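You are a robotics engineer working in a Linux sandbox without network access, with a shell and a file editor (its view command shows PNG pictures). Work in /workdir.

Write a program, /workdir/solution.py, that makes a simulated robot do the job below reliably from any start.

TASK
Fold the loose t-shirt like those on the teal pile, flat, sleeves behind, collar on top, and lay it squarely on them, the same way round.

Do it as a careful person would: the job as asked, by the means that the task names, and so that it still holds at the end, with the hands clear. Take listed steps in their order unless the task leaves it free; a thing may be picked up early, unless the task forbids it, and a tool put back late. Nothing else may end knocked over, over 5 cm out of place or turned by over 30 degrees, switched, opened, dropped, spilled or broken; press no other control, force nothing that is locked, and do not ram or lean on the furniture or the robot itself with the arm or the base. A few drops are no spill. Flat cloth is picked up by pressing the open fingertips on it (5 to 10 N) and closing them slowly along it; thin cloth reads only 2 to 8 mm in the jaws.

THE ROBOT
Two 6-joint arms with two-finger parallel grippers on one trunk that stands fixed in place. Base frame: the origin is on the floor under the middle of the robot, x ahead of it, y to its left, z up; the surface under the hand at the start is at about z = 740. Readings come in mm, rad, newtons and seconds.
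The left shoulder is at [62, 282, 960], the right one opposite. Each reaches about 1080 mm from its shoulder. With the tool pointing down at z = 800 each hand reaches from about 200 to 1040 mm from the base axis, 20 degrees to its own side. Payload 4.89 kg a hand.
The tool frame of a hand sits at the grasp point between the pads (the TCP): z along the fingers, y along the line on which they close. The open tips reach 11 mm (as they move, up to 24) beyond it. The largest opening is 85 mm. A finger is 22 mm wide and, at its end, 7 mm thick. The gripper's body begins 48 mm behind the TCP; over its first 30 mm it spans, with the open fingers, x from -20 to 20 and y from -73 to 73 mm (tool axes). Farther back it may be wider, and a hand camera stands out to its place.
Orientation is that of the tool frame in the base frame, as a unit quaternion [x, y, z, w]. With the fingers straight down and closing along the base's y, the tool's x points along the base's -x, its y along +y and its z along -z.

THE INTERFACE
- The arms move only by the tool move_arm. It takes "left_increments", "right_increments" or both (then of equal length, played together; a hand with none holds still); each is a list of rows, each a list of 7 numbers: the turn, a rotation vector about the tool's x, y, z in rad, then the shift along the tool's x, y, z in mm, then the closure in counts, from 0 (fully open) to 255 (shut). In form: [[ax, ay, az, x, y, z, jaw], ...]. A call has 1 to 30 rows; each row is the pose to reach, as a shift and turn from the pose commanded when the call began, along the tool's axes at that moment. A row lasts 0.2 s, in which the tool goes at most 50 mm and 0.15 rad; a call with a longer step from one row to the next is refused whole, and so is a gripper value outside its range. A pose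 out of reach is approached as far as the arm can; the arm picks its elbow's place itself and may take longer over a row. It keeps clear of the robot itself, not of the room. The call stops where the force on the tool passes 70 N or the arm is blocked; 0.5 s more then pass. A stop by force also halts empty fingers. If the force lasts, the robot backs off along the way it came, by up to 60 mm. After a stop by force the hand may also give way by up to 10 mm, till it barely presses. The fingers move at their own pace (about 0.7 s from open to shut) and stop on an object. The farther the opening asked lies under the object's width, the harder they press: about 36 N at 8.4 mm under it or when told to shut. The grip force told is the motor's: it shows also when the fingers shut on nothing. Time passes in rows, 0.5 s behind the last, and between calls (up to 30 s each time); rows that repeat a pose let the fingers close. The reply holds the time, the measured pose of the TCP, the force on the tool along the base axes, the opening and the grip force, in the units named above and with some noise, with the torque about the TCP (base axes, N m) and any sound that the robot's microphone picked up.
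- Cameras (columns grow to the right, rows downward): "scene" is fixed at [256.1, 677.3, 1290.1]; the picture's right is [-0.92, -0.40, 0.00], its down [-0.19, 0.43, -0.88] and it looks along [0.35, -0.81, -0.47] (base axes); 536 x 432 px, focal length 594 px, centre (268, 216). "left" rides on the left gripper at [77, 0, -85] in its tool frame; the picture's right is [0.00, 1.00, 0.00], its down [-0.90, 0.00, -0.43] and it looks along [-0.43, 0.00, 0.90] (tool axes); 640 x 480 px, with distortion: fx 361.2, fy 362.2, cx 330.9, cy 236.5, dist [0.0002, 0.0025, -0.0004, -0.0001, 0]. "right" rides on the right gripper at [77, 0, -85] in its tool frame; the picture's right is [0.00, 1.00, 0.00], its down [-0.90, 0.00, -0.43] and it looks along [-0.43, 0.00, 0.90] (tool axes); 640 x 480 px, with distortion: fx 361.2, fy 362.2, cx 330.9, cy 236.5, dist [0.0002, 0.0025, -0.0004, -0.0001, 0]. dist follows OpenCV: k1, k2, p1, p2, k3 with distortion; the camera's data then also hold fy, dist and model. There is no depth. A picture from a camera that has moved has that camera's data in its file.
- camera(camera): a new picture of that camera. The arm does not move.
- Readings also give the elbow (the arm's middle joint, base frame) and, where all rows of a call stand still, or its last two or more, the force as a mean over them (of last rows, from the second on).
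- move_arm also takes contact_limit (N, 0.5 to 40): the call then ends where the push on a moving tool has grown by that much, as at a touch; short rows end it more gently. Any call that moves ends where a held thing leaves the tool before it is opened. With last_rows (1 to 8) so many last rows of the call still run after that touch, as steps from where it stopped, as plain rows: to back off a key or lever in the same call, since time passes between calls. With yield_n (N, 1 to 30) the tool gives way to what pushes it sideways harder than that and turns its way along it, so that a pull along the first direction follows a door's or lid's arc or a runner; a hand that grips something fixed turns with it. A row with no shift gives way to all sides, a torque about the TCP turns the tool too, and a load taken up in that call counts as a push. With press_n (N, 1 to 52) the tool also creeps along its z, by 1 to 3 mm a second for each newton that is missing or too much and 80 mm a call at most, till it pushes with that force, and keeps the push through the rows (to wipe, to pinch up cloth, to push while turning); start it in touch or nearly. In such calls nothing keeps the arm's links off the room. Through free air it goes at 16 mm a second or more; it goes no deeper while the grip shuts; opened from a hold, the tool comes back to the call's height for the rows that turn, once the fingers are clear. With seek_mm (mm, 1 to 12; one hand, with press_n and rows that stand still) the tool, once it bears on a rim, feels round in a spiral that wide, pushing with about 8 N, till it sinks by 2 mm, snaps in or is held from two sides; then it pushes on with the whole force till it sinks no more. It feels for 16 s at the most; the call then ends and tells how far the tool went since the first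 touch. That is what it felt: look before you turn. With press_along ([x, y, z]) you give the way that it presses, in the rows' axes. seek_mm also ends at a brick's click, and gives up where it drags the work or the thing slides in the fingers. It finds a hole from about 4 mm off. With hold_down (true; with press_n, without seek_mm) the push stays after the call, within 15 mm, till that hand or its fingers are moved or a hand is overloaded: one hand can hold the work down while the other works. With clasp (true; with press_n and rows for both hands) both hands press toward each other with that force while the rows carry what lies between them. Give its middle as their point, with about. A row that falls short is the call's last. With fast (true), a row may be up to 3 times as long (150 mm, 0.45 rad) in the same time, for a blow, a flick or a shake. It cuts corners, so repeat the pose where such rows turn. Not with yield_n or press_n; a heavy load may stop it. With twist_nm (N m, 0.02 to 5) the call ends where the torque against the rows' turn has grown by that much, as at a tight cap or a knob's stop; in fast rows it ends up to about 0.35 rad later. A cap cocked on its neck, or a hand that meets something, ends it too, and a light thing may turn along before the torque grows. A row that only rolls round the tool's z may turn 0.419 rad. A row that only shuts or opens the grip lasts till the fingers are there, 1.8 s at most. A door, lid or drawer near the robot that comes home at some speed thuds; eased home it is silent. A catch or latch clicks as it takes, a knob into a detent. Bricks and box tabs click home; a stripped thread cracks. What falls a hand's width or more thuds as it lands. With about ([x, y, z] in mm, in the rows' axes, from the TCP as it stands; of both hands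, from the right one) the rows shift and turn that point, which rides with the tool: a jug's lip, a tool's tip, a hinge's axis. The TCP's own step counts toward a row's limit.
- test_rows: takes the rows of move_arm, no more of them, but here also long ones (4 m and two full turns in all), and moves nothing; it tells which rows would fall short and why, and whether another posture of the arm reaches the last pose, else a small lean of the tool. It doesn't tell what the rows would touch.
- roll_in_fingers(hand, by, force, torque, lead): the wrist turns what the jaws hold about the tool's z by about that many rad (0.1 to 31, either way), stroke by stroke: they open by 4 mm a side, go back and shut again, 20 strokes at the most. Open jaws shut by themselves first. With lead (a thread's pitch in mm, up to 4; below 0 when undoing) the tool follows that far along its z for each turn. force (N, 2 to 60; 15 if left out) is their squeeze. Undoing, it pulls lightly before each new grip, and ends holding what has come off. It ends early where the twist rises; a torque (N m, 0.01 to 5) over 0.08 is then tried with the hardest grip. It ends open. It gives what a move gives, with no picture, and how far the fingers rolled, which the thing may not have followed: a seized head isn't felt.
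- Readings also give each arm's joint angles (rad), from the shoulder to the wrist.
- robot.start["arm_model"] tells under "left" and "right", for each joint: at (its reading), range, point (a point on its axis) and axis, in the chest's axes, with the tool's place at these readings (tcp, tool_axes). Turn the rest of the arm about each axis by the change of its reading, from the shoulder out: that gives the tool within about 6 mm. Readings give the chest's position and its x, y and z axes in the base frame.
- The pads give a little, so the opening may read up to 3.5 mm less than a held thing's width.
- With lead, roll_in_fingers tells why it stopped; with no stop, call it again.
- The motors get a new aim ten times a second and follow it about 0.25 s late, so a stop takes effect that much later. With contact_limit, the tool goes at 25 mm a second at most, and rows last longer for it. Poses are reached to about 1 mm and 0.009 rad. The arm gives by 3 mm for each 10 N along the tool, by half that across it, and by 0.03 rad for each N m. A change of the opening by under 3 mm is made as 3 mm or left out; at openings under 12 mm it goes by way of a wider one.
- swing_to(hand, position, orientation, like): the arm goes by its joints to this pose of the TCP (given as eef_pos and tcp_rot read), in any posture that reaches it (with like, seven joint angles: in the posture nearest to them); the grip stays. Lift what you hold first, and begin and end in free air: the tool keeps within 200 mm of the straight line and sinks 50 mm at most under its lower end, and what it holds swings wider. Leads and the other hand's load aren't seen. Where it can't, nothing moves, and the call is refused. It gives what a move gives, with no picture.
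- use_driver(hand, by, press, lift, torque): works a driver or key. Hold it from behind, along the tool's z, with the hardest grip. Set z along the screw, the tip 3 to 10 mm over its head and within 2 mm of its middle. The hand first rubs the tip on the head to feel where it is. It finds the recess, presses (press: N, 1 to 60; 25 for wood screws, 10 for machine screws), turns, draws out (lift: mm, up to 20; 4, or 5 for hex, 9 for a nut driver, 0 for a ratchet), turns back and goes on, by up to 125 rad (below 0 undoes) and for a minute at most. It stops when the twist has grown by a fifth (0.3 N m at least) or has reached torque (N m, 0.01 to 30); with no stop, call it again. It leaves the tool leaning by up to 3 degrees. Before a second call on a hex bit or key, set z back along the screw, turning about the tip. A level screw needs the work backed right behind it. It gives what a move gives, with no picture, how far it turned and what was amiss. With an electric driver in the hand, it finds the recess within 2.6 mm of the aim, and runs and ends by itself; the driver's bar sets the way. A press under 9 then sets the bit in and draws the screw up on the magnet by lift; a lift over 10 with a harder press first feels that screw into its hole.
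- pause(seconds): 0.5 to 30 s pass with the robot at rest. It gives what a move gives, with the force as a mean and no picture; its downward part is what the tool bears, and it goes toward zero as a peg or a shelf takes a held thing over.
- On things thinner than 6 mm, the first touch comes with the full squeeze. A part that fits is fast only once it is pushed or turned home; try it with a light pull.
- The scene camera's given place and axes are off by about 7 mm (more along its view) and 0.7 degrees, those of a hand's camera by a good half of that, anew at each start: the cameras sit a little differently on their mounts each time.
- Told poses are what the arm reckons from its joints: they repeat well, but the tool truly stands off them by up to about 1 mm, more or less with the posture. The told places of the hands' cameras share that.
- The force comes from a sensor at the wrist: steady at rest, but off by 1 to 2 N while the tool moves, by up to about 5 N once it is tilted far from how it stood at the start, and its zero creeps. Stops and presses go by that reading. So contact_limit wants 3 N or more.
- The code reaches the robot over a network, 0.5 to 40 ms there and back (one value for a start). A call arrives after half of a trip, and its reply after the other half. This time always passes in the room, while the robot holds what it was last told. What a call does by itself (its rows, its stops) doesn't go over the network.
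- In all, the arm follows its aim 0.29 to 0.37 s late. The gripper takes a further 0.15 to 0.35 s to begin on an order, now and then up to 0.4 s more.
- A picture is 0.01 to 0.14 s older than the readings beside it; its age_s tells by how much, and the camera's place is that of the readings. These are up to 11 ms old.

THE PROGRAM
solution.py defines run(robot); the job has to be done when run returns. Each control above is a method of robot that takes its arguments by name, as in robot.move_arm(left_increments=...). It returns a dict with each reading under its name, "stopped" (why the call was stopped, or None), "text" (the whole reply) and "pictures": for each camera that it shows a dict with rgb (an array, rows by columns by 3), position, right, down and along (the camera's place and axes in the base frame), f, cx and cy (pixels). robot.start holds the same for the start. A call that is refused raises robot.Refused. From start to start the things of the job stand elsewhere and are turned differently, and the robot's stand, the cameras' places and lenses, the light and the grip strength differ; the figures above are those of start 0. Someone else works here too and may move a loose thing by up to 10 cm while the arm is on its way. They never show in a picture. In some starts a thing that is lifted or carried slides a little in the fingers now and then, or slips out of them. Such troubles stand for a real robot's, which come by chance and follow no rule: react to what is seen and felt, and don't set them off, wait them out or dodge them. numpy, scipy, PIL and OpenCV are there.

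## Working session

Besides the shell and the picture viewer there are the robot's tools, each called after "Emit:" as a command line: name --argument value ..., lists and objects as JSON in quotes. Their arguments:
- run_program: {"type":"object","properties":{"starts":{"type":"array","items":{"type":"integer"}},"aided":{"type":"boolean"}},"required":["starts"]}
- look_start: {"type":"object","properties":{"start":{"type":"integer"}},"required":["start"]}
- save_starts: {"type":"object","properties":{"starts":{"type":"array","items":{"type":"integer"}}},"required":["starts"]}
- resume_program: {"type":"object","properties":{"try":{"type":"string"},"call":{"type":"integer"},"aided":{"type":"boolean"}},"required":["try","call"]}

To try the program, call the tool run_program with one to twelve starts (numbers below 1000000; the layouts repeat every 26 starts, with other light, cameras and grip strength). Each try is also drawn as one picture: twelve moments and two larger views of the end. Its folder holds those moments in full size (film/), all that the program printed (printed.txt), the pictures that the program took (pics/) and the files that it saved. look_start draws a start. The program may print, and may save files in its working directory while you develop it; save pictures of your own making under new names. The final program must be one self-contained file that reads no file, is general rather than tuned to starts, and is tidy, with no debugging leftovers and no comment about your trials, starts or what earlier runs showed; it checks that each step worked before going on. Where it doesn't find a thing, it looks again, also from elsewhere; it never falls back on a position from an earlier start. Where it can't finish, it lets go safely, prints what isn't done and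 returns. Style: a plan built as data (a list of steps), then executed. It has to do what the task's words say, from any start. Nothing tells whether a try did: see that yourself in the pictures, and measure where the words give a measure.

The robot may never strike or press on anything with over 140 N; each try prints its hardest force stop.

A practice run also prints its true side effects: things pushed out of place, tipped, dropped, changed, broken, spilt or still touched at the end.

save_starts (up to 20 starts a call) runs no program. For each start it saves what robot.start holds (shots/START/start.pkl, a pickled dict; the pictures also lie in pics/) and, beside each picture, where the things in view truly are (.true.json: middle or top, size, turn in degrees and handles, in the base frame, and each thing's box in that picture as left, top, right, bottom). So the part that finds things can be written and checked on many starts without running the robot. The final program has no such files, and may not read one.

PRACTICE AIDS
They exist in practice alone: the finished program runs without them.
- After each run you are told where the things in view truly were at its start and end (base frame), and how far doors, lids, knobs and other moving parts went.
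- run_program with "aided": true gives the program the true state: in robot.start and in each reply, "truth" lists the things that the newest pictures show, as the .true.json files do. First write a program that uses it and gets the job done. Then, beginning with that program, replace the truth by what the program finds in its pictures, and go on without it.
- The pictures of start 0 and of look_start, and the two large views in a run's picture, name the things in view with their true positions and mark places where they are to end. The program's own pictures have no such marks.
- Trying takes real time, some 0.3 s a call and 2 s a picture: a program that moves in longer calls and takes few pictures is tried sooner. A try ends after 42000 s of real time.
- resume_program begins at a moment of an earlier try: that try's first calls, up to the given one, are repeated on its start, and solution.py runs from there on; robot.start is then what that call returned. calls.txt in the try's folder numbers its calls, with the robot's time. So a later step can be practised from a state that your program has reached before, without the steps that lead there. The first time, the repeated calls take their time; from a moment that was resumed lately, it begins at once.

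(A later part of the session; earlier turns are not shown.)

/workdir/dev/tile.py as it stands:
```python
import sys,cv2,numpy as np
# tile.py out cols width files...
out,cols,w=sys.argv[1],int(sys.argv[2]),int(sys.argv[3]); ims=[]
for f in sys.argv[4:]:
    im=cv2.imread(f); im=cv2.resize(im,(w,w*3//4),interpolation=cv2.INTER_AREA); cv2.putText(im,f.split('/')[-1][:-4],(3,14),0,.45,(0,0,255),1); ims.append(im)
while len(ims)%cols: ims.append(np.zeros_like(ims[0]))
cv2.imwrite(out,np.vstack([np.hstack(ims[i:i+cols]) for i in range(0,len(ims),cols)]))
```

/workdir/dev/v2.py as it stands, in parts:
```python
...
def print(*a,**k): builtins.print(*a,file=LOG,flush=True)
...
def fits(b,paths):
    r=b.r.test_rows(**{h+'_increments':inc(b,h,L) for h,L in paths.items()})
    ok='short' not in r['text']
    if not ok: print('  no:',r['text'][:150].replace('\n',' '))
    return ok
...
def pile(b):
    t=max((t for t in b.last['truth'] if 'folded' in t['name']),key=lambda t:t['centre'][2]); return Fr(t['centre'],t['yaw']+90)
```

View /workdir/dev/t1.png

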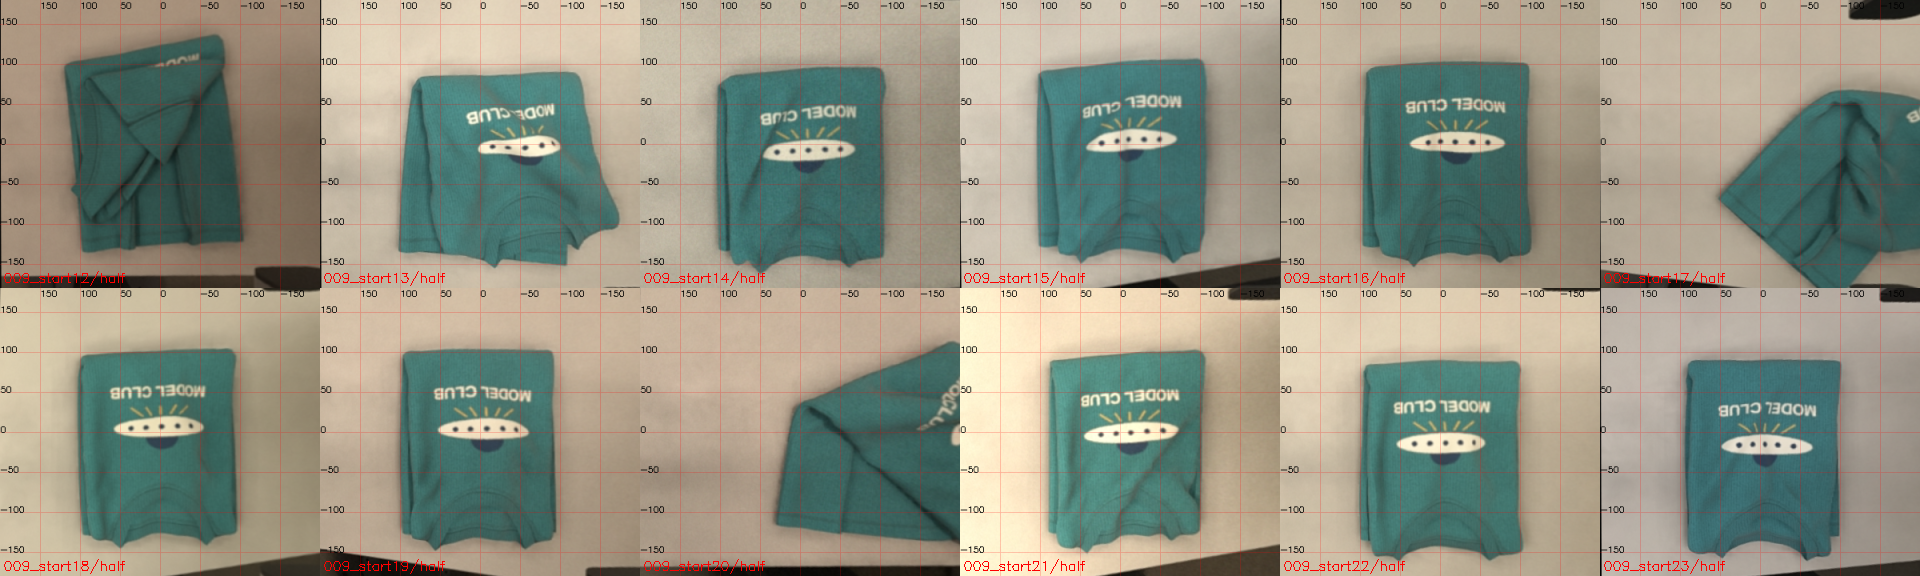

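View /workdir/dev/t.png

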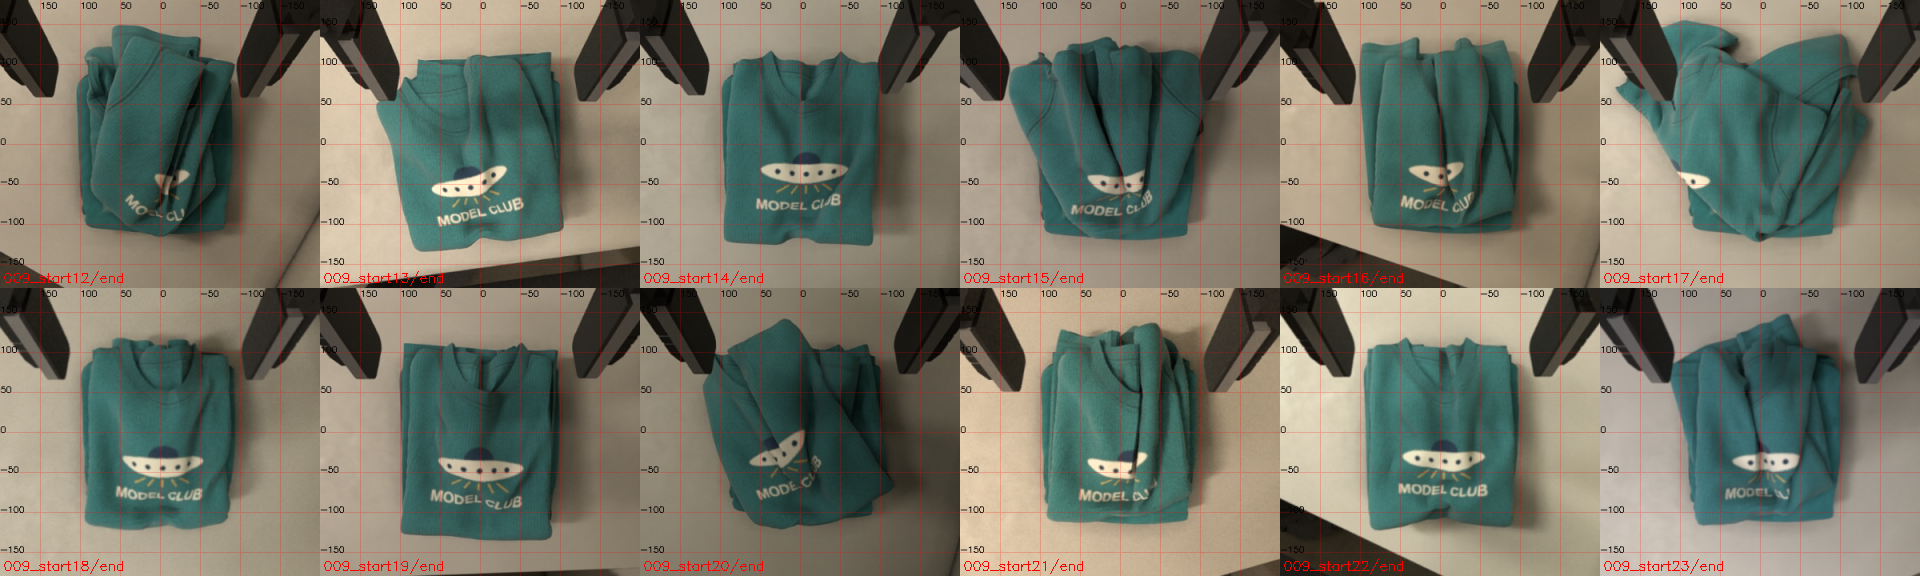

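View /workdir/start0/pics/000_scene.png

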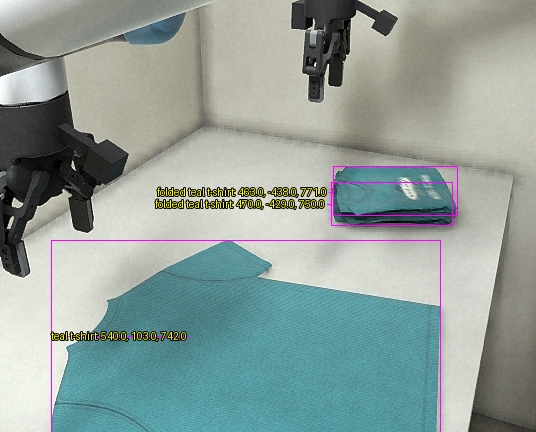

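```bash
cd /workdir && cat runs/009_start17/calls.txt | sed -n 38,56p | cut -c1-200; grep -h -A3 "^strip" runs/009_start*/log.txt | grep -v "^--" | cut -c1-10 | head -0; for s in 12 13 14 15 16 17 18 19 20 21 22 23; do echo $s; grep -A8 "^strip" runs/009_start$s/log.txt | grep -E "^(fold|shut|over)" | cut -c1-170; done; ls runs/009_start20/film runs/009_start13/film; python3 dev/tile.py dev/t.png 4 480 runs/009_start17/film/0[5-6]* runs/009_start17/pics/04[01]*.png runs/009_start20/film/0[5-6]* runs/009_start20/pics/04[0-9]*t.png
```

```text
38 55.8 s move_arm
39 57.3 s move_arm
40 59.0 s move_arm
41 61.7 s move_arm
42 61.8 s camera
43 61.9 s camera
44 64.4 s move_arm
45 64.5 s camera
46 65.8 s move_arm
47 67.1 s move_arm
48 69.2 s move_arm
49 69.2 s camera
50 69.2 s camera
51 69.3 s test_rows
52 69.3 s test_rows
53 69.4 s test_rows
54 69.4 s test_rows
55 69.5 s test_rows
56 71.6 s move_arm
12
fold tilt 30 {'left': (np.float64(490.0), np.float64(68.0)), 'right': (np.float64(484.0), np.float64(-71.0))}
shut t=49.6 L [788.4, 106.3, 768.2] F[1.9, 0.4, 6.0] w2.3 g6.8 R [782.4, -33.4, 767.5] F[0.8, 0.3, 6.5] w1.2 g0.1 
over t=53.9 L [356.9, 102.5, 786.5] F[1.7, 0.9, 1.1] w2.3 g6.8 R [364.2, -34.2, 787.6] F[-0.9, -0.7, 0.2] w0.0 g28.4 
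13
fold tilt 0 {'left': (np.float64(482.0), np.float64(63.0)), 'right': (np.float64(474.0), np.float64(-85.0))}
shut t=49.5 L [712.0, 219.2, 767.4] F[1.4, -0.9, 6.8] w2.5 g9.9 R [711.6, 70.9, 768.5] F[1.6, -0.3, 5.2] w3.2 g4.1 
over t=53.8 L [293.0, 199.8, 789.3] F[-0.3, 0.1, 0.5] w2.5 g8.8 R [307.3, 51.8, 789.8] F[-0.2, -0.4, 1.1] w2.5 g3.2 
14
fold tilt 0 {'left': (np.float64(484.0), np.float64(64.0)), 'right': (np.float64(477.0), np.float64(-78.0))}
shut t=49.5 L [709.9, 142.0, 768.0] F[1.5, 0.0, 6.2] w2.3 g18.8 R [688.4, 1.6, 767.8] F[0.1, 0.5, 6.1] w2.0 g8.0 
over t=54.5 L [284.7, 182.6, 788.6] F[0.5, -0.6, -0.4] w2.3 g19.0 R [278.7, 40.9, 788.7] F[0.3, 1.0, 0.3] w2.0 g8.0 
15
fold tilt 0 {'left': (np.float64(488.0), np.float64(67.0)), 'right': (np.float64(485.0), np.float64(-67.0))}
shut t=50.0 L [693.1, 102.7, 768.4] F[2.1, -0.2, 6.3] w2.4 g25.6 R [669.1, -29.4, 768.3] F[2.2, -0.9, 4.4] w2.9 g2.6 
over t=54.5 L [269.4, 169.7, 791.3] F[0.5, 0.1, 1.1] w2.4 g25.3 R [251.8, 37.9, 790.8] F[0.3, -0.3, 0.9] w1.6 g26.3 
16
fold tilt 30 {'left': (np.float64(486.0), np.float64(55.0)), 'right': (np.float64(481.0), np.float64(-85.0))}
shut t=49.1 L [804.9, 159.2, 768.0] F[2.5, 1.2, 5.4] w1.6 g37.9 R [818.4, 19.4, 768.0] F[1.6, 0.1, 4.6] w2.4 g11.7 
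over t=53.3 L [368.1, 101.8, 787.8] F[0.6, 0.2, 0.4] w1.6 g37.9 R [390.0, -35.2, 787.7] F[0.4, 0.6, 1.6] w2.4 g11.7 
17
fold tilt 0 {'left': (np.float64(476.0), np.float64(63.0)), 'right': (np.float64(467.0), np.float64(-73.0))}
shut t=51.5 L [772.3, 172.0, 767.7] F[1.0, 0.5, 6.4] w3.6 g16.6 R [780.2, 37.2, 767.3] F[1.6, -0.6, 6.1] w3.6 g5.4 
over t=55.8 L [362.6, 123.4, 791.3] F[0.0, -0.5, 0.2] w3.2 g15.0 R [386.4, -10.4, 789.6] F[0.8, -0.1, 0.4] w2.0 g42.1 
18
fold tilt 21.0 {'left': (np.float64(482.0), np.float64(71.0)), 'right': (np.float64(478.0), np.float64(-68.0))}
shut t=53.3 L [749.9, 89.5, 767.7] F[1.9, -0.1, 7.4] w2.6 g32.0 R [723.4, -47.4, 767.5] F[2.9, 0.2, 5.9] w3.8 g3.9 
over t=57.6 L [335.0, 154.8, 787.9] F[0.1, 0.9, 0.1] w2.6 g31.7 R [317.4, 16.1, 788.9] F[2.0, 0.5, 0.2] w2.6 g31.7 
19
fold tilt 0 {'left': (np.float64(491.0), np.float64(67.0)), 'right': (np.float64(483.0), np.float64(-65.0))}
shut t=51.0 L [726.5, 178.9, 768.7] F[1.0, 0.6, 6.1] w2.0 g38.1 R [739.1, 48.4, 768.3] F[0.4, 0.0, 4.2] w4.8 g3.4 
over t=55.3 L [302.7, 113.1, 791.2] F[0.1, -0.3, 0.7] w2.0 g38.1 R [330.3, -15.3, 790.6] F[-0.4, 0.7, 0.2] w2.4 g38.2 
20
fold tilt 0 {'left': (np.float64(493.0), np.float64(62.0)), 'right': (np.float64(482.0), np.float64(-78.0))}
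shut t=55.4 L [688.0, 211.0, 768.9] F[2.6, 0.6, 7.0] w3.2 g23.8 R [675.7, 71.9, 767.7] F[1.8, -0.1, 6.0] w2.8 g5.4 
over t=59.7 L [256.4, 213.2, 791.0] F[1.6, 0.2, 1.2] w2.8 g22.3 R [266.6, 73.8, 789.9] F[-0.3, 0.0, 0.7] w2.4 g4.8 
21
fold tilt 0 {'left': (np.float64(488.0), np.float64(59.0)), 'right': (np.float64(479.0), np.float64(-73.0))}
shut t=48.4 L [745.6, 63.7, 767.7] F[3.1, 0.5, 6.5] w3.2 g5.6 R [713.7, -64.2, 768.3] F[1.7, -0.4, 4.7] w2.4 g35.9 
over t=52.7 L [328.9, 136.5, 790.7] F[0.4, -0.2, 0.8] w2.7 g4.0 R [315.4, 5.4, 790.0] F[0.3, 0.4, 0.9] w2.4 g36.3 
22
fold tilt 30 {'left': (np.float64(480.0), np.float64(64.0)), 'right': (np.float64(473.0), np.float64(-74.0))}
shut t=52.0 L [745.7, 106.6, 767.5] F[1.8, 0.3, 5.4] w2.3 g10.9 R [749.7, -31.2, 767.7] F[1.8, 0.3, 5.4] w3.0 g36.6 
over t=56.3 L [314.1, 72.2, 786.7] F[1.3, -0.2, -1.2] w2.3 g10.6 R [331.2, -65.2, 787.5] F[0.7, 0.7, 1.3] w2.7 g36.7 
23
fold tilt 0 {'left': (np.float64(482.0), np.float64(62.0)), 'right': (np.float64(478.0), np.float64(-67.0))}
shut t=53.8 L [737.5, 209.5, 768.3] F[2.2, -1.0, 5.7] w2.4 g21.9 R [721.5, 81.1, 768.2] F[1.6, 0.1, 5.8] w6.0 g7.1 
over t=58.1 L [316.1, 250.9, 790.1] F[1.0, -0.3, 0.6] w2.4 g22.2 R [306.5, 122.2, 791.5] F[0.1, 0.2, -0.2] w4.0 g22.2 
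runs/009_start13/film:
00_0s.png
01_12s.png
02_24s.png
03_29s.png
04_42s.png
05_54s.png
06_60s.png
07_68s.png
08_76s.png
09_78s.png
10_90s.png
11_90s.png

runs/009_start20/film:
00_0s.png
01_12s.png
02_27s.png
03_32s.png
04_46s.png
05_60s.png
06_66s.png
07_74s.png
08_82s.png
09_82s.png
10_94s.png
11_94s.png
```

View /workdir/dev/t.png

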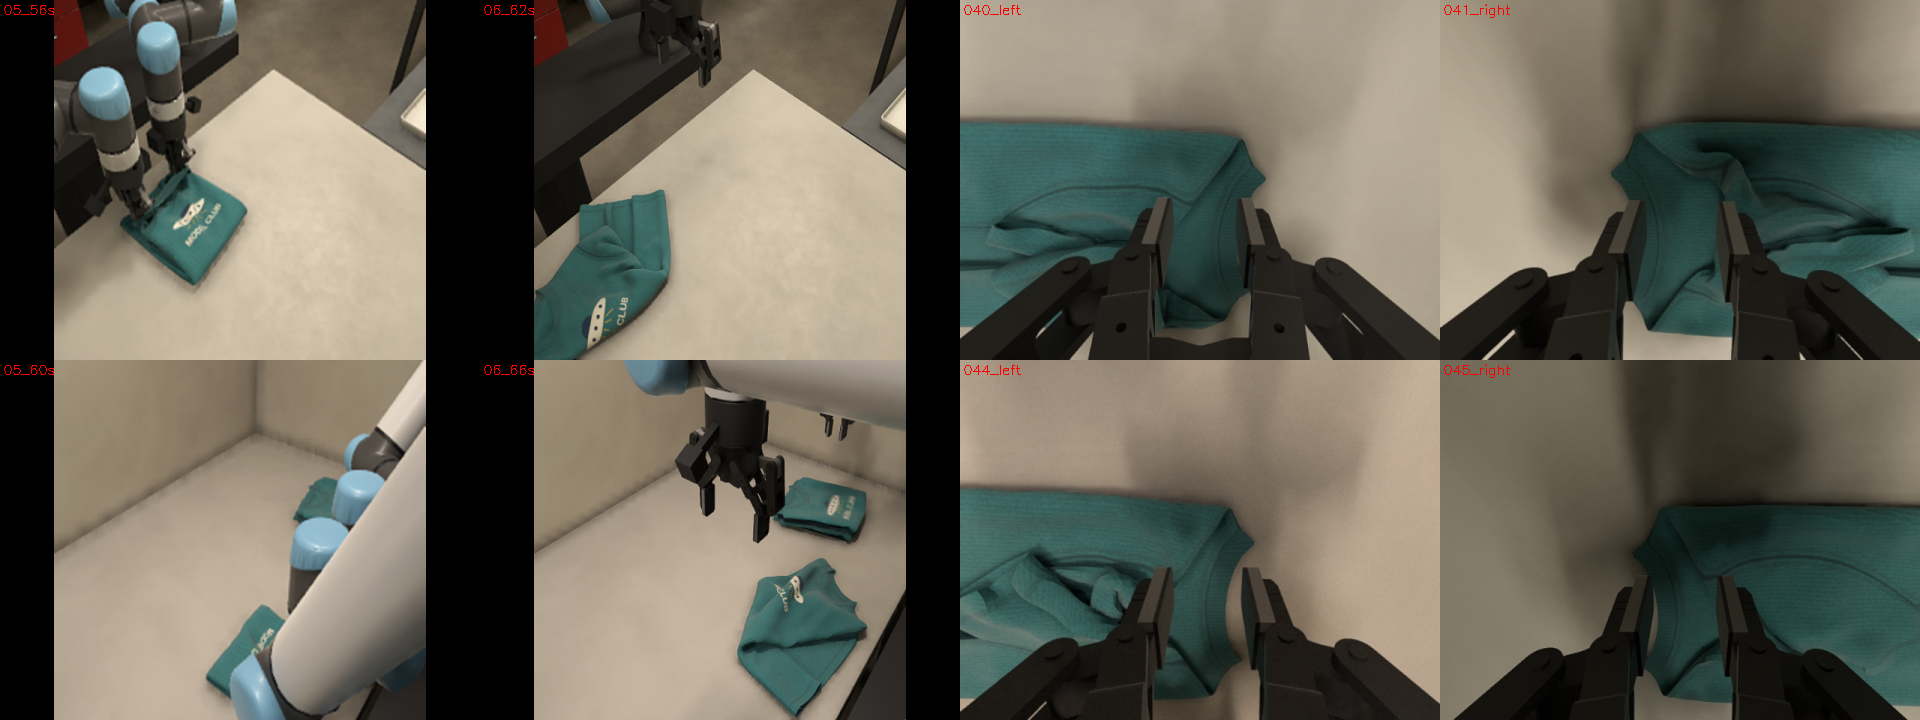

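```bash
cd /workdir && python3 dev/tile.py dev/t.png 6 320 $(for s in 12 15 17 21; do for f in 000_left 000_right 002_left 003_right 006_left 007_right; do echo runs/009_start$s/pics/$f.png; done; done); cat runs/009_start12/pics/002_left.json; echo; cat shots/12/pics/*scene.true.json | head -c 1500; ls shots/12 shots/12/pics
```

```text
{"position": [519.6, 336.7, 1234.4], "right": [1.0, 0.0007, 0.0008], "down": [0.0003, -0.9025, 0.4306], "along": [0.0009, -0.4306, -0.9025], "f": 361.2, "cx": 330.9, "cy": 236.5, "fy": 362.2, "dist": [0.0002, 0.0025, -0.0004, -0.0001, 0], "model": "radial", "age_s": 0.049}
{"time_s": 0.0, "things": [{"name": "teal t-shirt", "centre": [595.0, 33.0, 742.0], "corners": [[335.0, 214.0, 742.0], [336.0, -150.0, 742.0], [723.0, -241.0, 743.0], [721.0, 308.0, 743.0]], "top_z": 747.0, "own_corners": [[336.0, -150.0, 742.0], [335.0, 214.0, 742.0], [721.0, 308.0, 743.0], [723.0, -241.0, 743.0]], "lies_open": 1.0, "neck": [819.0, 34.0, 742.0], "box": [75, 205, 454, 432]}, {"name": "folded teal t-shirt", "centre": [534.0, -489.0, 771.0], "size": [215.0, 244.0, 21.0], "yaw": -60.0, "tilt": 0, "foot_top_z": [761.0, 781.0], "box": [0, 175, 66, 286]}, {"name": "folded teal t-shirt", "centre": [539.0, -480.0, 750.0], "size": [215.0, 244.0, 21.0], "yaw": -62.0, "tilt": 0, "foot_top_z": [738.0, 762.0], "box": [0, 186, 71, 296]}]}shots/12:
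pics
start.pkl

shots/12/pics:
000_left.json
000_left.png
000_left.true.json
000_right.json
000_right.png
000_right.true.json
000_scene.json
000_scene.png
000_scene.true.json
```

View /workdir/dev/t.png

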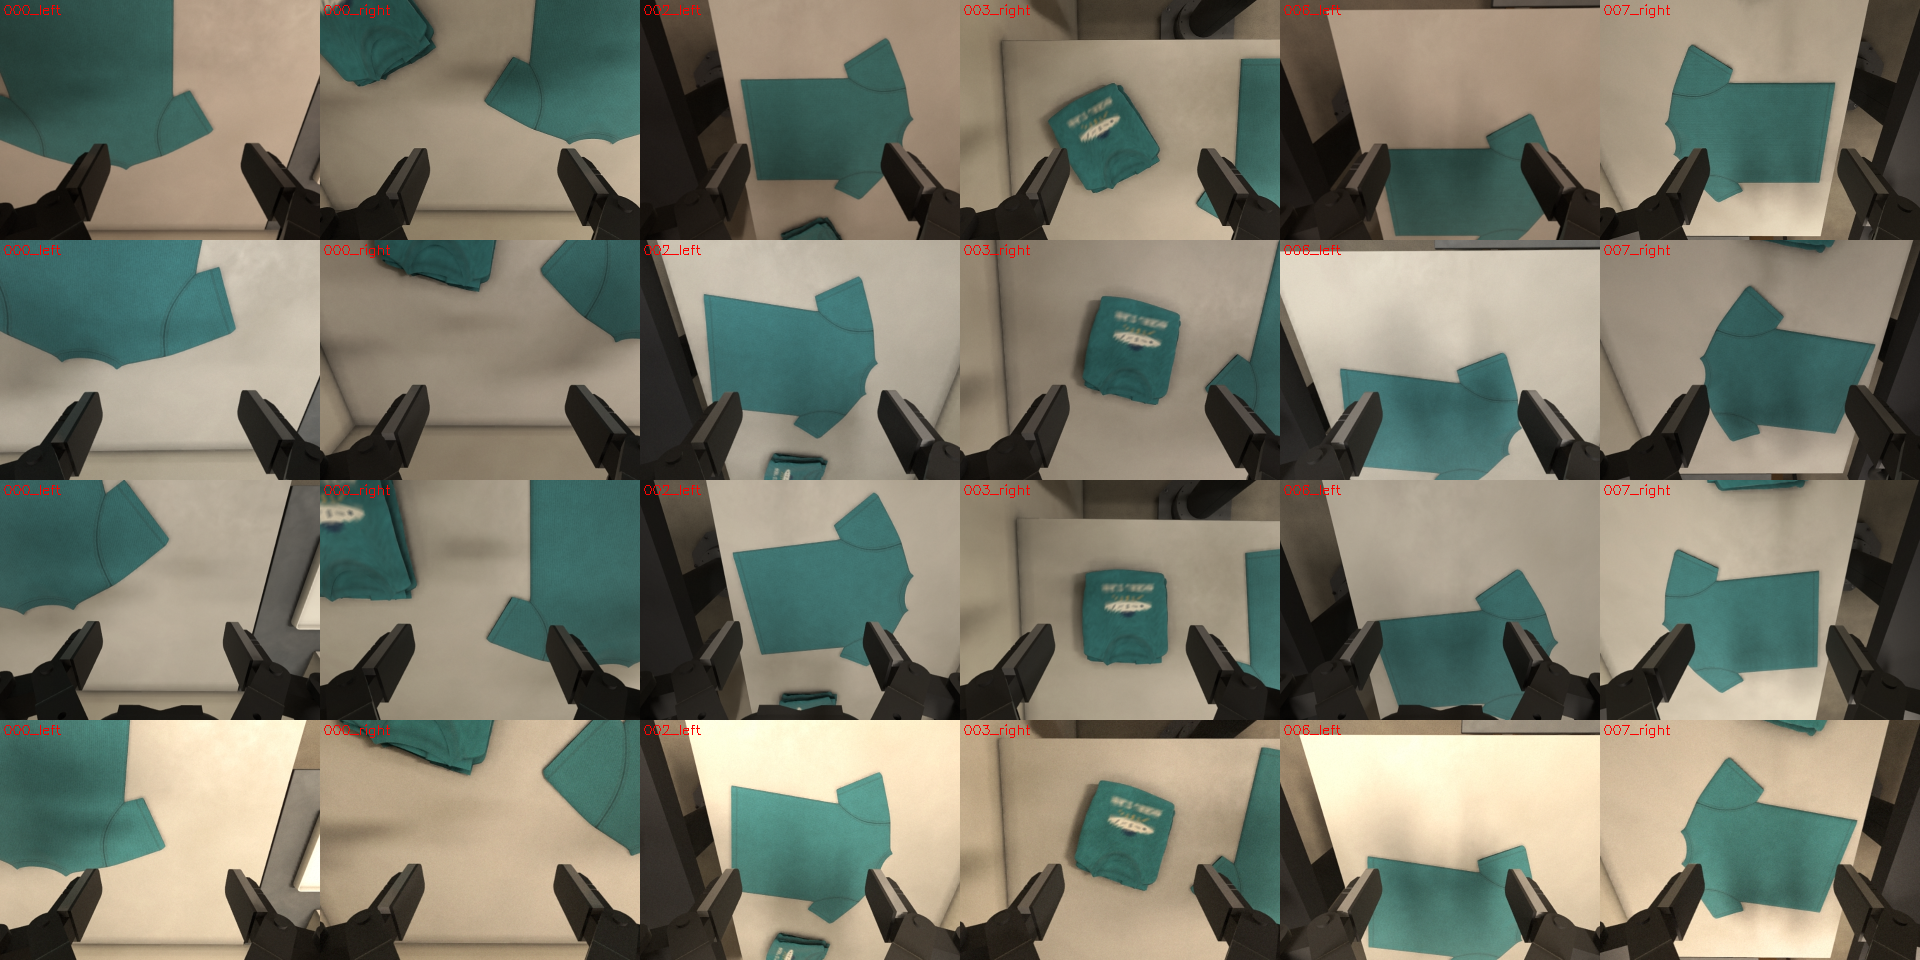

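```bash
mkdir -p /workdir/dev/parts && cd /workdir && cat > dev/parts/a_geom.py <<'EOF'
"""Fold the loose t-shirt and lay it on the teal pile.

The shirt lies on its front. Both hands fold its sides in and then its collar end onto the
hem. The right hand takes the packet by its crease and draws it round and onto the pile.
Lengths are in mm, angles in degrees and forces in N.
"""
import cv2
import numpy as np
from scipy.optimize import least_squares
from scipy.spatial.transform import Rotation

TABLE = 740.0
SIDE = {"left": 1, "right": -1}
UP = np.array([0.0, 0.0, 1.0])


class Unfinished(Exception):
    """The job can't go on."""


# ---------------------------------------------------------------- geometry

def unit(angle):
    return np.array([np.cos(np.radians(angle)), np.sin(np.radians(angle))])


def bearing(vector):
    return np.degrees(np.arctan2(vector[1], vector[0]))


def wrap(angle):
    return (angle + 180) % 360 - 180


class Frame:
    """Axes on the table: u runs along the heading, v to its left, heights from the table."""

    def __init__(self, origin, yaw):
        self.origin, self.yaw = np.array(origin[:2], float), float(yaw)
        self.axes = np.array([unit(yaw), unit(yaw + 90)])

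    def base(self, uv):
        return self.origin + np.asarray(uv, float) @ self.axes

    def local(self, xy):
        return (np.asarray(xy, float)[..., :2] - self.origin) @ self.axes.T

    def __call__(self, u, v, height=0.0):
        return np.append(self.base((u, v)), TABLE + height)

    def direction(self, uv):
        return np.append(np.asarray(uv, float) @ self.axes, 0.0)


def polygon_distance(points, polygon):
    """Distance of each point from a counter-clockwise polygon's edge, negative inside."""
    edges = np.roll(polygon, -1, 0) - polygon
    offsets = points[:, None] - polygon
    along = np.clip((offsets * edges).sum(-1) / (edges ** 2).sum(-1), 0, 1)
    gaps = np.linalg.norm(offsets - along[..., None] * edges, axis=-1)
    across = edges[:, 1] * offsets[..., 0] - edges[:, 0] * offsets[..., 1]
    above = offsets[..., 1] < 0
    crossings = (above != np.roll(above, -1, 1)) & (across * edges[:, 1] < 0)
    return gaps.min(1) * np.where(crossings.sum(1) % 2, -1, 1)

EOF
cat > dev/parts/b_see.py <<'EOF'

# ---------------------------------------------------------------- seeing

# Rough left half of a t-shirt's outline, u from the hem; the fit adapts it to the shirt seen.
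HEM, ARMPIT, CUFF_LOW, CUFF_TIP, SHOULDER, COLLAR, NECK_SIDE, NECK = range(8)
PATTERN = np.array([[0, 182], [295, 182], [280, 222], [387, 274],
                    [455, 152], [500, 57], [488, 32], [483, 0]], float)
FREE = np.ones(PATTERN.shape, bool)
FREE[HEM, 0] = FREE[NECK, 1] = FREE[NECK_SIDE, 1] = False
MOUNT_DOUBT = np.array([0.005, 0.005, 0.005, 3.0, 3.0, 4.0])    # rad and mm, camera axes


class View:
    """A hand camera's picture, sorted into cloth, bare table and the rest."""

    def __init__(self, hand, picture, mounts):
        self.hand, self.mounts = hand, mounts
        self.told_place = np.array(picture["position"], float)
        self.told_axes = Rotation.from_matrix(
            np.array([picture["right"], picture["down"], picture["along"]], float).T)
        self.lens = np.array([[picture["f"], 0, picture["cx"]],
                              [0, picture.get("fy", picture["f"]), picture["cy"]], [0, 0, 1.0]])
        self.dist = np.array(picture.get("dist", np.zeros(5)), float)
        rgb = cv2.GaussianBlur(np.asarray(picture["rgb"], np.float32), (0, 0), 0.9)
        red, green, blue = np.moveaxis(rgb, -1, 0)
        total = rgb.sum(-1) + 25
        teal = ((green - red) / total > 0.07) & ((blue - green) / total < 0.09)
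        self.cloth = cv2.morphologyEx(teal.astype(np.uint8), cv2.MORPH_OPEN, np.ones((3, 3)))
        self.red = red
        cloth_green = np.median(green[teal]) if teal.sum() > 500 else 90
        self.bare = (~teal & (red > 0.85 * cloth_green)).astype(np.uint8)
        self.rays = self._rays(self._outline())

    def _outline(self):
        """Pixels where cloth borders on bare table."""
        contours, _ = cv2.findContours(self.cloth, cv2.RETR_EXTERNAL, cv2.CHAIN_APPROX_NONE)
        found = [c[::4, 0] for c in contours if len(c) > 120]
        pixels = np.vstack(found) if found else np.zeros((0, 2), int)
        by_table = cv2.dilate(self.bare, np.ones((9, 9)))
        other = cv2.erode(1 - (self.cloth | self.bare), np.ones((7, 7)))
        good = by_table & (1 - cv2.dilate(other, np.ones((15, 15))))
        good[:4] = good[-4:] = good[:, :4] = good[:, -4:] = 0
        return pixels[good[pixels[:, 1], pixels[:, 0]] > 0]

    def _rays(self, pixels):
        if not len(pixels):
            return np.zeros((0, 3))
        flat = cv2.undistortPoints(pixels.reshape(-1, 1, 2).astype(float), self.lens, self.dist)
        return np.c_[flat[:, 0], np.ones(len(pixels))]

    def pose(self, mount=None):
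        mount = self.mounts[self.hand] if mount is None else mount
        axes = self.told_axes * Rotation.from_rotvec(mount[:3])
        return self.told_place + self.told_axes.apply(mount[3:]), axes.as_matrix()

    def edge(self, height, mount=None, rays=None):
        """Where the cloth's outline lies, taken to be at this height."""
        place, axes = self.pose(mount)
        rays = (self.rays if rays is None else rays) @ axes.T
        reach = (TABLE + height - place[2]) / np.minimum(rays[:, 2], -0.05)
        return place[:2] + rays[:, :2] * reach[:, None]

    def sample(self, image, xy, height):
        """The image's values at these places; 0 where they are out of sight."""
        place, axes = self.pose()
        seen = (xy - place[:2]) @ axes[:2] + (TABLE + height - place[2]) * axes[2]
        x, y = (np.clip(seen[..., i] / np.maximum(seen[..., 2], 1), -1.3, 1.3) for i in (0, 1))
        k1, k2, p1, p2, k3 = self.dist
        r = x * x + y * y
        radial = 1 + r * (k1 + r * (k2 + r * k3))
        x, y = (x * radial + 2 * p1 * x * y + p2 * (r + 2 * x * x),
                y * radial + 2 * p2 * x * y + p1 * (r + 2 * y * y))
        return cv2.remap(image, np.float32(self.lens[0, 0] * x + self.lens[0, 2]),
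                         np.float32(self.lens[1, 1] * y + self.lens[1, 2]), cv2.INTER_NEAREST)

    def votes(self, xy, height):
        """+1 where it shows cloth, -1 where it shows the table, else 0."""
        return self.sample(np.float32(self.cloth) - self.bare, xy, height)


def grid(frame, u_range, v_range, step):
    uv = np.stack(np.meshgrid(np.arange(*u_range, step), np.arange(*v_range, step),
                              indexing="ij"), -1).astype(float)
    return uv, frame.base(uv)


def outline(half):
    """The whole counter-clockwise outline that belongs to a left half."""
    return np.vstack([half[:-1] * [1, -1], half[::-1]])


def locate_shirt(views):
    """The frame in which the pattern covers most cloth and least table, and how well it fits."""
    step, radius = 8, 45
    _, xy = grid(Frame((0, 0), 0), (-100, 1400), (-1000, 1000), step)
    votes = np.sign(sum(view.votes(xy, 2) for view in views))
    middle = np.array([PATTERN[NECK, 0] / 2, 0])
    best = (-1, None)
    for yaw in range(-180, 180, 5):
        corners = Frame((0, 0), yaw).base(outline(PATTERN) - middle) / step + radius
        stamp = np.zeros((2 * radius + 1,) * 2, np.float32)
        cv2.fillPoly(stamp, [np.int32(np.round(corners[:, ::-1] * 8))], 1, shift=3)
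        area = stamp.sum()
        stamp = 2 * stamp - cv2.dilate(stamp, np.ones((7, 7)))
        _, score, _, (col, row) = cv2.minMaxLoc(cv2.matchTemplate(votes, stamp, cv2.TM_CCORR))
        if score / area > best[0]:
            centre = Frame(xy[row + radius, col + radius], yaw)
            best = (score / area, Frame(centre.base(-middle), yaw))
    return best[1], best[0]


def fit_shirt(views, frame, mounts):
    """Fit the shirt's place, its shape and both cameras' mounts to the outlines in all views."""
    def unpack(x):
        half = PATTERN.copy()
        half[FREE] += 3 * x[15:]
        return (Frame(frame.origin + 30 * x[:2], frame.yaw + 5 * x[2]), half,
                {"left": x[3:9] * MOUNT_DOUBT, "right": x[9:15] * MOUNT_DOUBT})

    def misses(x, rays):
        at, half, mount = unpack(x)
        points = np.vstack([v.edge(2, mount[v.hand], r) for v, r in zip(views, rays)])
        return polygon_distance(at.local(points), outline(half))

    x = np.zeros(15 + FREE.sum())
    for gate, count in ((30, 15), (9, len(x)), (4, len(x))):
        at, half, mount = unpack(x)
        rays = []
        for view in views:
            gap = polygon_distance(at.local(view.edge(2, mount[view.hand])), outline(half))
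            near = view.rays[abs(gap) < gate]
            rays.append(near[::1 + len(near) // 100])
        x[:count] = least_squares(
            lambda y: np.r_[np.arcsinh(misses(np.r_[y, x[count:]], rays) / gate * 3) * gate / 6, y],
            x[:count], max_nfev=5, diff_step=None).x
    at, half, mount = unpack(x)
    mounts.update(mount)
    return at, half, float(np.sqrt(np.mean(misses(x, rays) ** 2)))

EOF
cat > dev/test_see.py <<'EOF'
import json,time,glob,sys
for f in('a_geom','b_see'): exec(open(f'/workdir/dev/parts/{f}.py').read())
def loadpic(f):
    p=json.load(open(f[:-4]+'.json')); p['rgb']=cv2.imread(f)[:,:,::-1].copy(); return p
def truth(s):
    T={}
    for f in glob.glob(f'/workdir/shots/{s%26}/pics/*.true.json'):
        for t in json.load(open(f))['things']: T[t['name'],t['centre'][2]>760]=t
    return T['teal t-shirt',False],T.get(('folded teal t-shirt',True)),T.get(('folded teal t-shirt',False))
def load(s,names,mounts,run='009'):
    return [View(n.split('_')[1],loadpic(f'/workdir/runs/{run}_start{s}/pics/{n}.png'),mounts) for n in names]
if __name__=='__main__':
  np.set_printoptions(precision=1,suppress=True,linewidth=200); H=[]
  for s in range(12,24):
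    mounts={h:np.zeros(6) for h in SIDE}; t0=time.process_time()
    views=load(s,'000_left 000_right 002_left 003_right 006_left 007_right'.split(),mounts); t1=time.process_time()
    fr,sc=locate_shirt(views); t2=time.process_time()
    at,half,rms=fit_shirt(views,fr,mounts); t3=time.process_time(); H.append(half)
    t=truth(s)[0]; c=at.local(np.array(t['own_corners']+[t['neck']]))
    print(s,'sc %.2f rms %.2f'%(sc,rms),(c-np.array([half[HEM]*[1,-1],half[HEM],half[CUFF_TIP],half[CUFF_TIP]*[1,-1],half[NECK]])).ravel(),'t %.1f %.1f %.1f'%(t1-t0,t2-t1,t3-t2),(mounts['left']/MOUNT_DOUBT),(mounts['right']/MOUNT_DOUBT))
  print(np.mean(H,0).ravel(),np.std(H,0).ravel())
EOF
python3 dev/test_see.py
```

```text
12 sc 1.14 rms 0.80 [-0.8 -1.9 -0.3  2.6  4.7 -7.5  4.4  8.   2.6  0.3] t 0.2 0.1 0.7 [-1.5 -0.9  0.8 -2.2  0.8  0.7] [-0.4 -1.5  0.3 -1.5  0.5 -0.1]
13 sc 1.17 rms 1.01 [ 0.4 -1.4  0.6  3.5  4.6 -7.4  3.7  8.2  2.1  0.3] t 0.3 0.1 0.7 [ 1.7 -0.  -0.8 -0.1 -0.   0.2] [-0.1  0.6 -0.2  1.1  1.  -0.8]
14 sc 1.20 rms 0.86 [ 2.3 -3.4  1.8  0.8  4.7 -8.8  5.1  8.7  2.5  0.4] t 0.2 0.1 0.7 [-2.3  0.7  0.4  0.2 -1.7  0.5] [ 0.3 -1.4  0.6 -0.4  0.6 -2.1]
15 sc 1.22 rms 0.95 [  0.5  -3.5   1.1   0.4   4.3 -10.    4.    7.6   1.3  -1.1] t 0.2 0.1 0.6 [-0.3  0.4  2.2 -0.7 -0.1  1.5] [-1.5 -0.5  0.8 -2.3  1.7  1.6]
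16 sc 1.20 rms 0.88 [-0.2 -2.6  0.1  1.4  4.7 -7.8  4.2  6.2  3.2 -0.9] t 0.2 0.1 0.6 [ 1.4  0.2 -0.7  0.4 -0.4  1.7] [ 0.6  1.   0.6  0.8  1.6 -1. ]
17 sc 1.17 rms 0.99 [-0.1 -3.6 -0.5  1.5  5.6 -9.2  6.   7.7  3.  -0.8] t 0.2 0.1 0.6 [-0.2  0.8 -1.5  0.4  1.4 -1.6] [ 0.7  0.4 -2.3  1.5  1.6  0.5]
18 sc 1.17 rms 0.88 [-0.2 -3.5  0.5  1.3  5.5 -9.8  4.3  7.1  2.2 -1.3] t 0.2 0.1 0.5 [-1.5  0.7 -1.1 -1.1 -0.2 -1.1] [-0.5 -1.2  0.1  0.1 -0.3 -0.7]
19 sc 1.17 rms 0.99 [-0.7 -3.4  0.6  3.   5.1 -9.5  3.2  6.8  2.4 -1.5] t 0.2 0.0 0.5 [-1.1  0.8 -0.5 -1.5  0.3  0.6] [-1.  -0.8 -0.7  0.4  0.8  2.1]
20 sc 1.21 rms 0.99 [-1.5 -2.1 -0.3  3.6  3.5 -8.9  2.1  9.1 -0.4 -0.4] t 0.2 0.1 0.6 [ 0.6 -0.2 -1.3  0.   0.6  0.8] [-0.5  0.1 -1.3  1.1 -0.4 -0.6]
21 sc 1.17 rms 0.86 [ 0.3 -3.2 -0.   1.9  5.8 -8.4  5.7  7.5  2.8 -0.3] t 0.2 0.1 0.7 [-0.6 -0.8 -0.2  0.2 -0.2 -1.4] [ 0.4 -0.7  0.4 -0.5  1.2  0.4]
22 sc 1.22 rms 0.82 [-1.3 -1.1  0.4  4.2  5.1 -8.8  3.5  8.1  2.3 -0.7] t 0.2 0.1 0.5 [ 0.   1.5 -1.9 -0.2  0.5  0.6] [ 0.2 -0.9  0.4  0.7 -0.8 -0.4]
23 sc 1.20 rms 0.92 [ 1.4 -3.9  1.7  1.1  4.7 -7.6  6.   6.5  3.6 -0.2] t 0.2 0.0 0.5 [-0.4  0.4 -0.6  1.  -0.5 -0.7] [ 0.3  0.7 -0.8  1.2  0.8 -0.3]
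[  0.  179.9 295.7 180.6 279.9 219.4 382.2 282.6 454.4 156.3 494.4  52.5 486.1  32.  481.6   0. ] [0.  0.3 0.8 0.3 0.6 0.2 0.9 0.4 0.8 1.  1.  0.4 1.2 0.  1.1 0. ]
```

```bash
cd /workdir && python3 - <<'EOF'
import re
p='dev/parts/b_see.py'; s=open(p).read()
s=s.replace("""        contours, _ = cv2.findContours(self.cloth, cv2.RETR_EXTERNAL, cv2.CHAIN_APPROX_NONE)
""","""        contours, _ = cv2.findContours(cv2.dilate(self.cloth, np.ones((3, 3))),
                                       cv2.RETR_EXTERNAL, cv2.CHAIN_APPROX_NONE)
""")
s=s.replace("""[[0, 182], [295, 182], [280, 222], [387, 274],
                    [455, 152], [500, 57], [488, 32], [483, 0]]""","""[[0, 182], [297, 182], [280, 221], [385, 285],
                    [457, 157], [498, 53], [487, 32], [483, 0]]""")
s=s.replace("        self.red = red\n","        self.rgb = picture['rgb']\n")
open(p,'w').write(s)
EOF
python3 dev/test_see.py | cut -c1-110; cat > dev/ov.py <<'EOF'
exec(open('/workdir/dev/test_see.py').read().split("if __name__")[0])
s=16;mounts={h:np.zeros(6) for h in SIDE}
views=load(s,'000_left 000_right 002_left 003_right 006_left 007_right'.split(),mounts)
at,half,rms=fit_shirt(views,locate_shirt(views)[0],mounts)
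import os
hv=load(s,[f[:-4] for f in sorted(os.listdir(f'runs/009_start{s}/pics')) if f.endswith('png')][7:9],mounts)
uv,xy=grid(at,(230,530),(-10,320),.5); ims=[]
for v in [views[2],views[5]]+hv[:1]:
    im=v.sample(v.rgb,xy,2)[:,:,::-1].copy()
    cv2.polylines(im,[np.int32((outline(half)-[230,-10])[:,::-1]*2*8)],True,(0,0,255),1,cv2.LINE_AA,3)
    ims.append(im[::-1,::-1])
cv2.imwrite('dev/t.png',np.hstack(ims))
EOF
python3 dev/ov.py
```

```text
12 sc 1.12 rms 0.89 [  1.   -0.3   1.4   0.5   4.5 -10.1   4.4  10.4   1.3   0.3] t 0.2 0.1 0.7 [-1.2 -1.3  1.
13 sc 1.17 rms 0.99 [  1.7   0.5   1.7   2.    4.8 -10.    4.1  11.3   1.3   0.6] t 0.3 0.1 0.6 [ 1.8 -0.3 -0.
14 sc 1.20 rms 0.84 [  3.3  -1.5   2.6  -0.5   4.4 -11.5   5.   12.2   1.    0.8] t 0.2 0.1 0.6 [-2.1  0.4  0.
15 sc 1.21 rms 0.92 [  2.1  -1.6   2.6  -1.5   4.1 -12.2   4.1  10.3   0.3  -0.8] t 0.2 0.1 0.7 [-0.1  0.1  2.
16 sc 1.19 rms 0.94 [  0.9  -0.9   1.1  -0.3   4.3 -10.9   4.1   9.5   1.5  -0.8] t 0.2 0.1 0.6 [ 1.6  0.  -1.
17 sc 1.17 rms 1.01 [  1.6  -2.    0.5  -1.    5.1 -11.5   6.6  10.5   2.2  -0.4] t 0.3 0.1 0.6 [ 0.2  0.6 -1.
18 sc 1.16 rms 0.86 [  1.4  -1.8   1.7  -0.8   4.8 -12.3   4.2  10.    0.9  -1.1] t 0.2 0.1 0.6 [-1.   0.6 -1.
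19 sc 1.17 rms 0.89 [  0.5  -1.8   1.5   1.3   4.8 -12.    3.2   9.9   1.5  -1.2] t 0.2 0.1 0.7 [-0.8  0.6 -0.
20 sc 1.19 rms 0.94 [ -0.   -0.2   0.9   2.1   3.2 -11.4   2.3  12.7  -1.4   0.2] t 0.2 0.1 0.6 [ 0.7 -0.4 -1.
21 sc 1.17 rms 0.91 [  1.5  -1.4   0.9  -0.3   5.2 -11.1   5.5  10.1   1.8  -0.2] t 0.3 0.1 0.6 [-0.4 -1.2 -0.
22 sc 1.20 rms 0.86 [  0.2   0.3   1.6   2.    4.6 -11.8   3.4  10.8   0.7  -0.8] t 0.2 0.1 0.6 [ 0.4  1.3 -1.
23 sc 1.19 rms 0.94 [  2.2  -2.    2.6   0.2   4.6 -10.6   5.8  10.3   2.1   0.1] t 0.2 0.1 0.6 [-0.2  0.4 -1.
[  0.  181.6 295.1 182.2 279.4 220.2 383.5 285.4 455.8 160.5 497.5  51.2 488.6  32.  484.    0. ] [0.  0.3 0.5
```

View /workdir/dev/t.png

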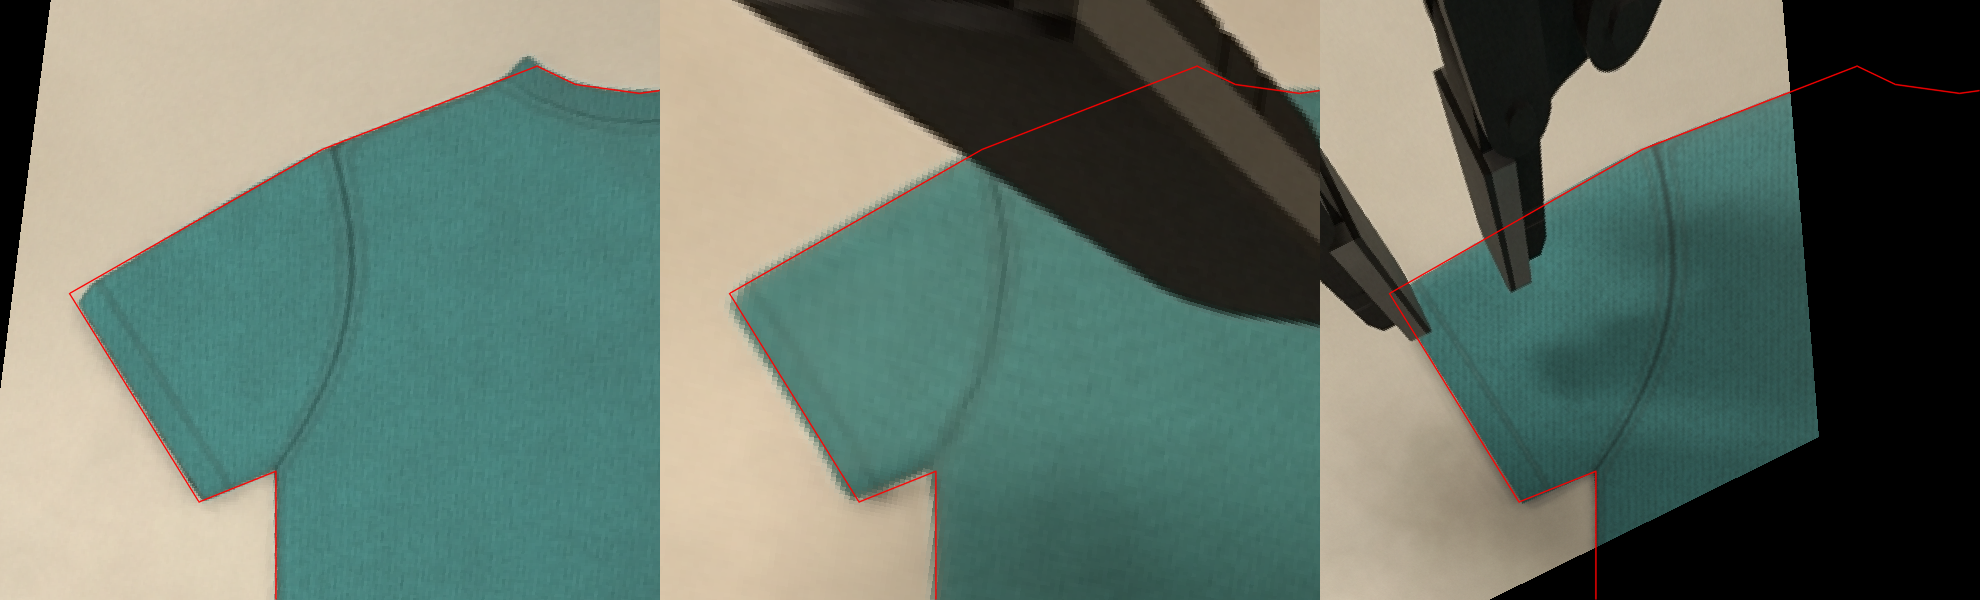

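```bash
cd /workdir && cat > dev/ov2.py <<'EOF'
exec(open('/workdir/dev/test_see.py').read().split("if __name__")[0])
ims=[]
for s in range(12,24):
    mounts={h:np.zeros(6) for h in SIDE}
    views=load(s,'000_left 000_right 002_left 003_right 006_left 007_right'.split(),mounts)
    at,half,rms=fit_shirt(views,locate_shirt(views)[0],mounts)
    _,t,l=truth(s)
    if not t: print(s,'none'); continue
    T=Frame(t['centre'],t['yaw']+90); v=views[3]
    uv,xy=grid(T,(-160,160),(-160,160),1.)
    im=v.sample(v.rgb,xy,38)[:,:,::-1].copy(); im=np.clip(im*1.5,0,255).astype(np.uint8)
    cv2.rectangle(im,(160-107,160-122),(160+107,160+122),(0,0,255),1); cv2.drawMarker(im,(160,160),(0,0,255))
    c=T.local(v.pose()[0]); cv2.drawMarker(im,(int(np.clip(160+c[1],0,319)),int(np.clip(160+c[0],0,319))),(255,0,0))
    ims.append(im[::-1,::-1]); print(s,T.local(l['centre']).round(),l['yaw']-t['yaw'],c.round())
while len(ims)%6: ims.append(ims[0]*0)
cv2.imwrite('dev/t.png',np.vstack([np.hstack(ims[i:i+6]) for i in range(0,len(ims),6)]))
EOF
python3 dev/ov2.py
```

```text
12 [9. 5.] -2.0 [-56.  95.]
13 [ 9. -3.] -2.0 [  93. -135.]
14 [13. 10.] -3.0 [-43. -15.]
15 [ 9. -1.] -2.0 [-25. -21.]
16 [13.  9.] -3.0 [-32.  10.]
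17 [9. 4.] -2.0 [-90.   0.]
18 [9. 4.] -2.0 [-91.  -2.]
19 [9. 2.] -2.0 [ 5. -4.]
20 [13. 10.] -3.0 [-54. -32.]
21 [9. 2.] -3.0 [-38.  -9.]
22 [11.  5.] -3.0 [ -0. -10.]
23 [8. 8.] -2.0 [-42. -89.]
```

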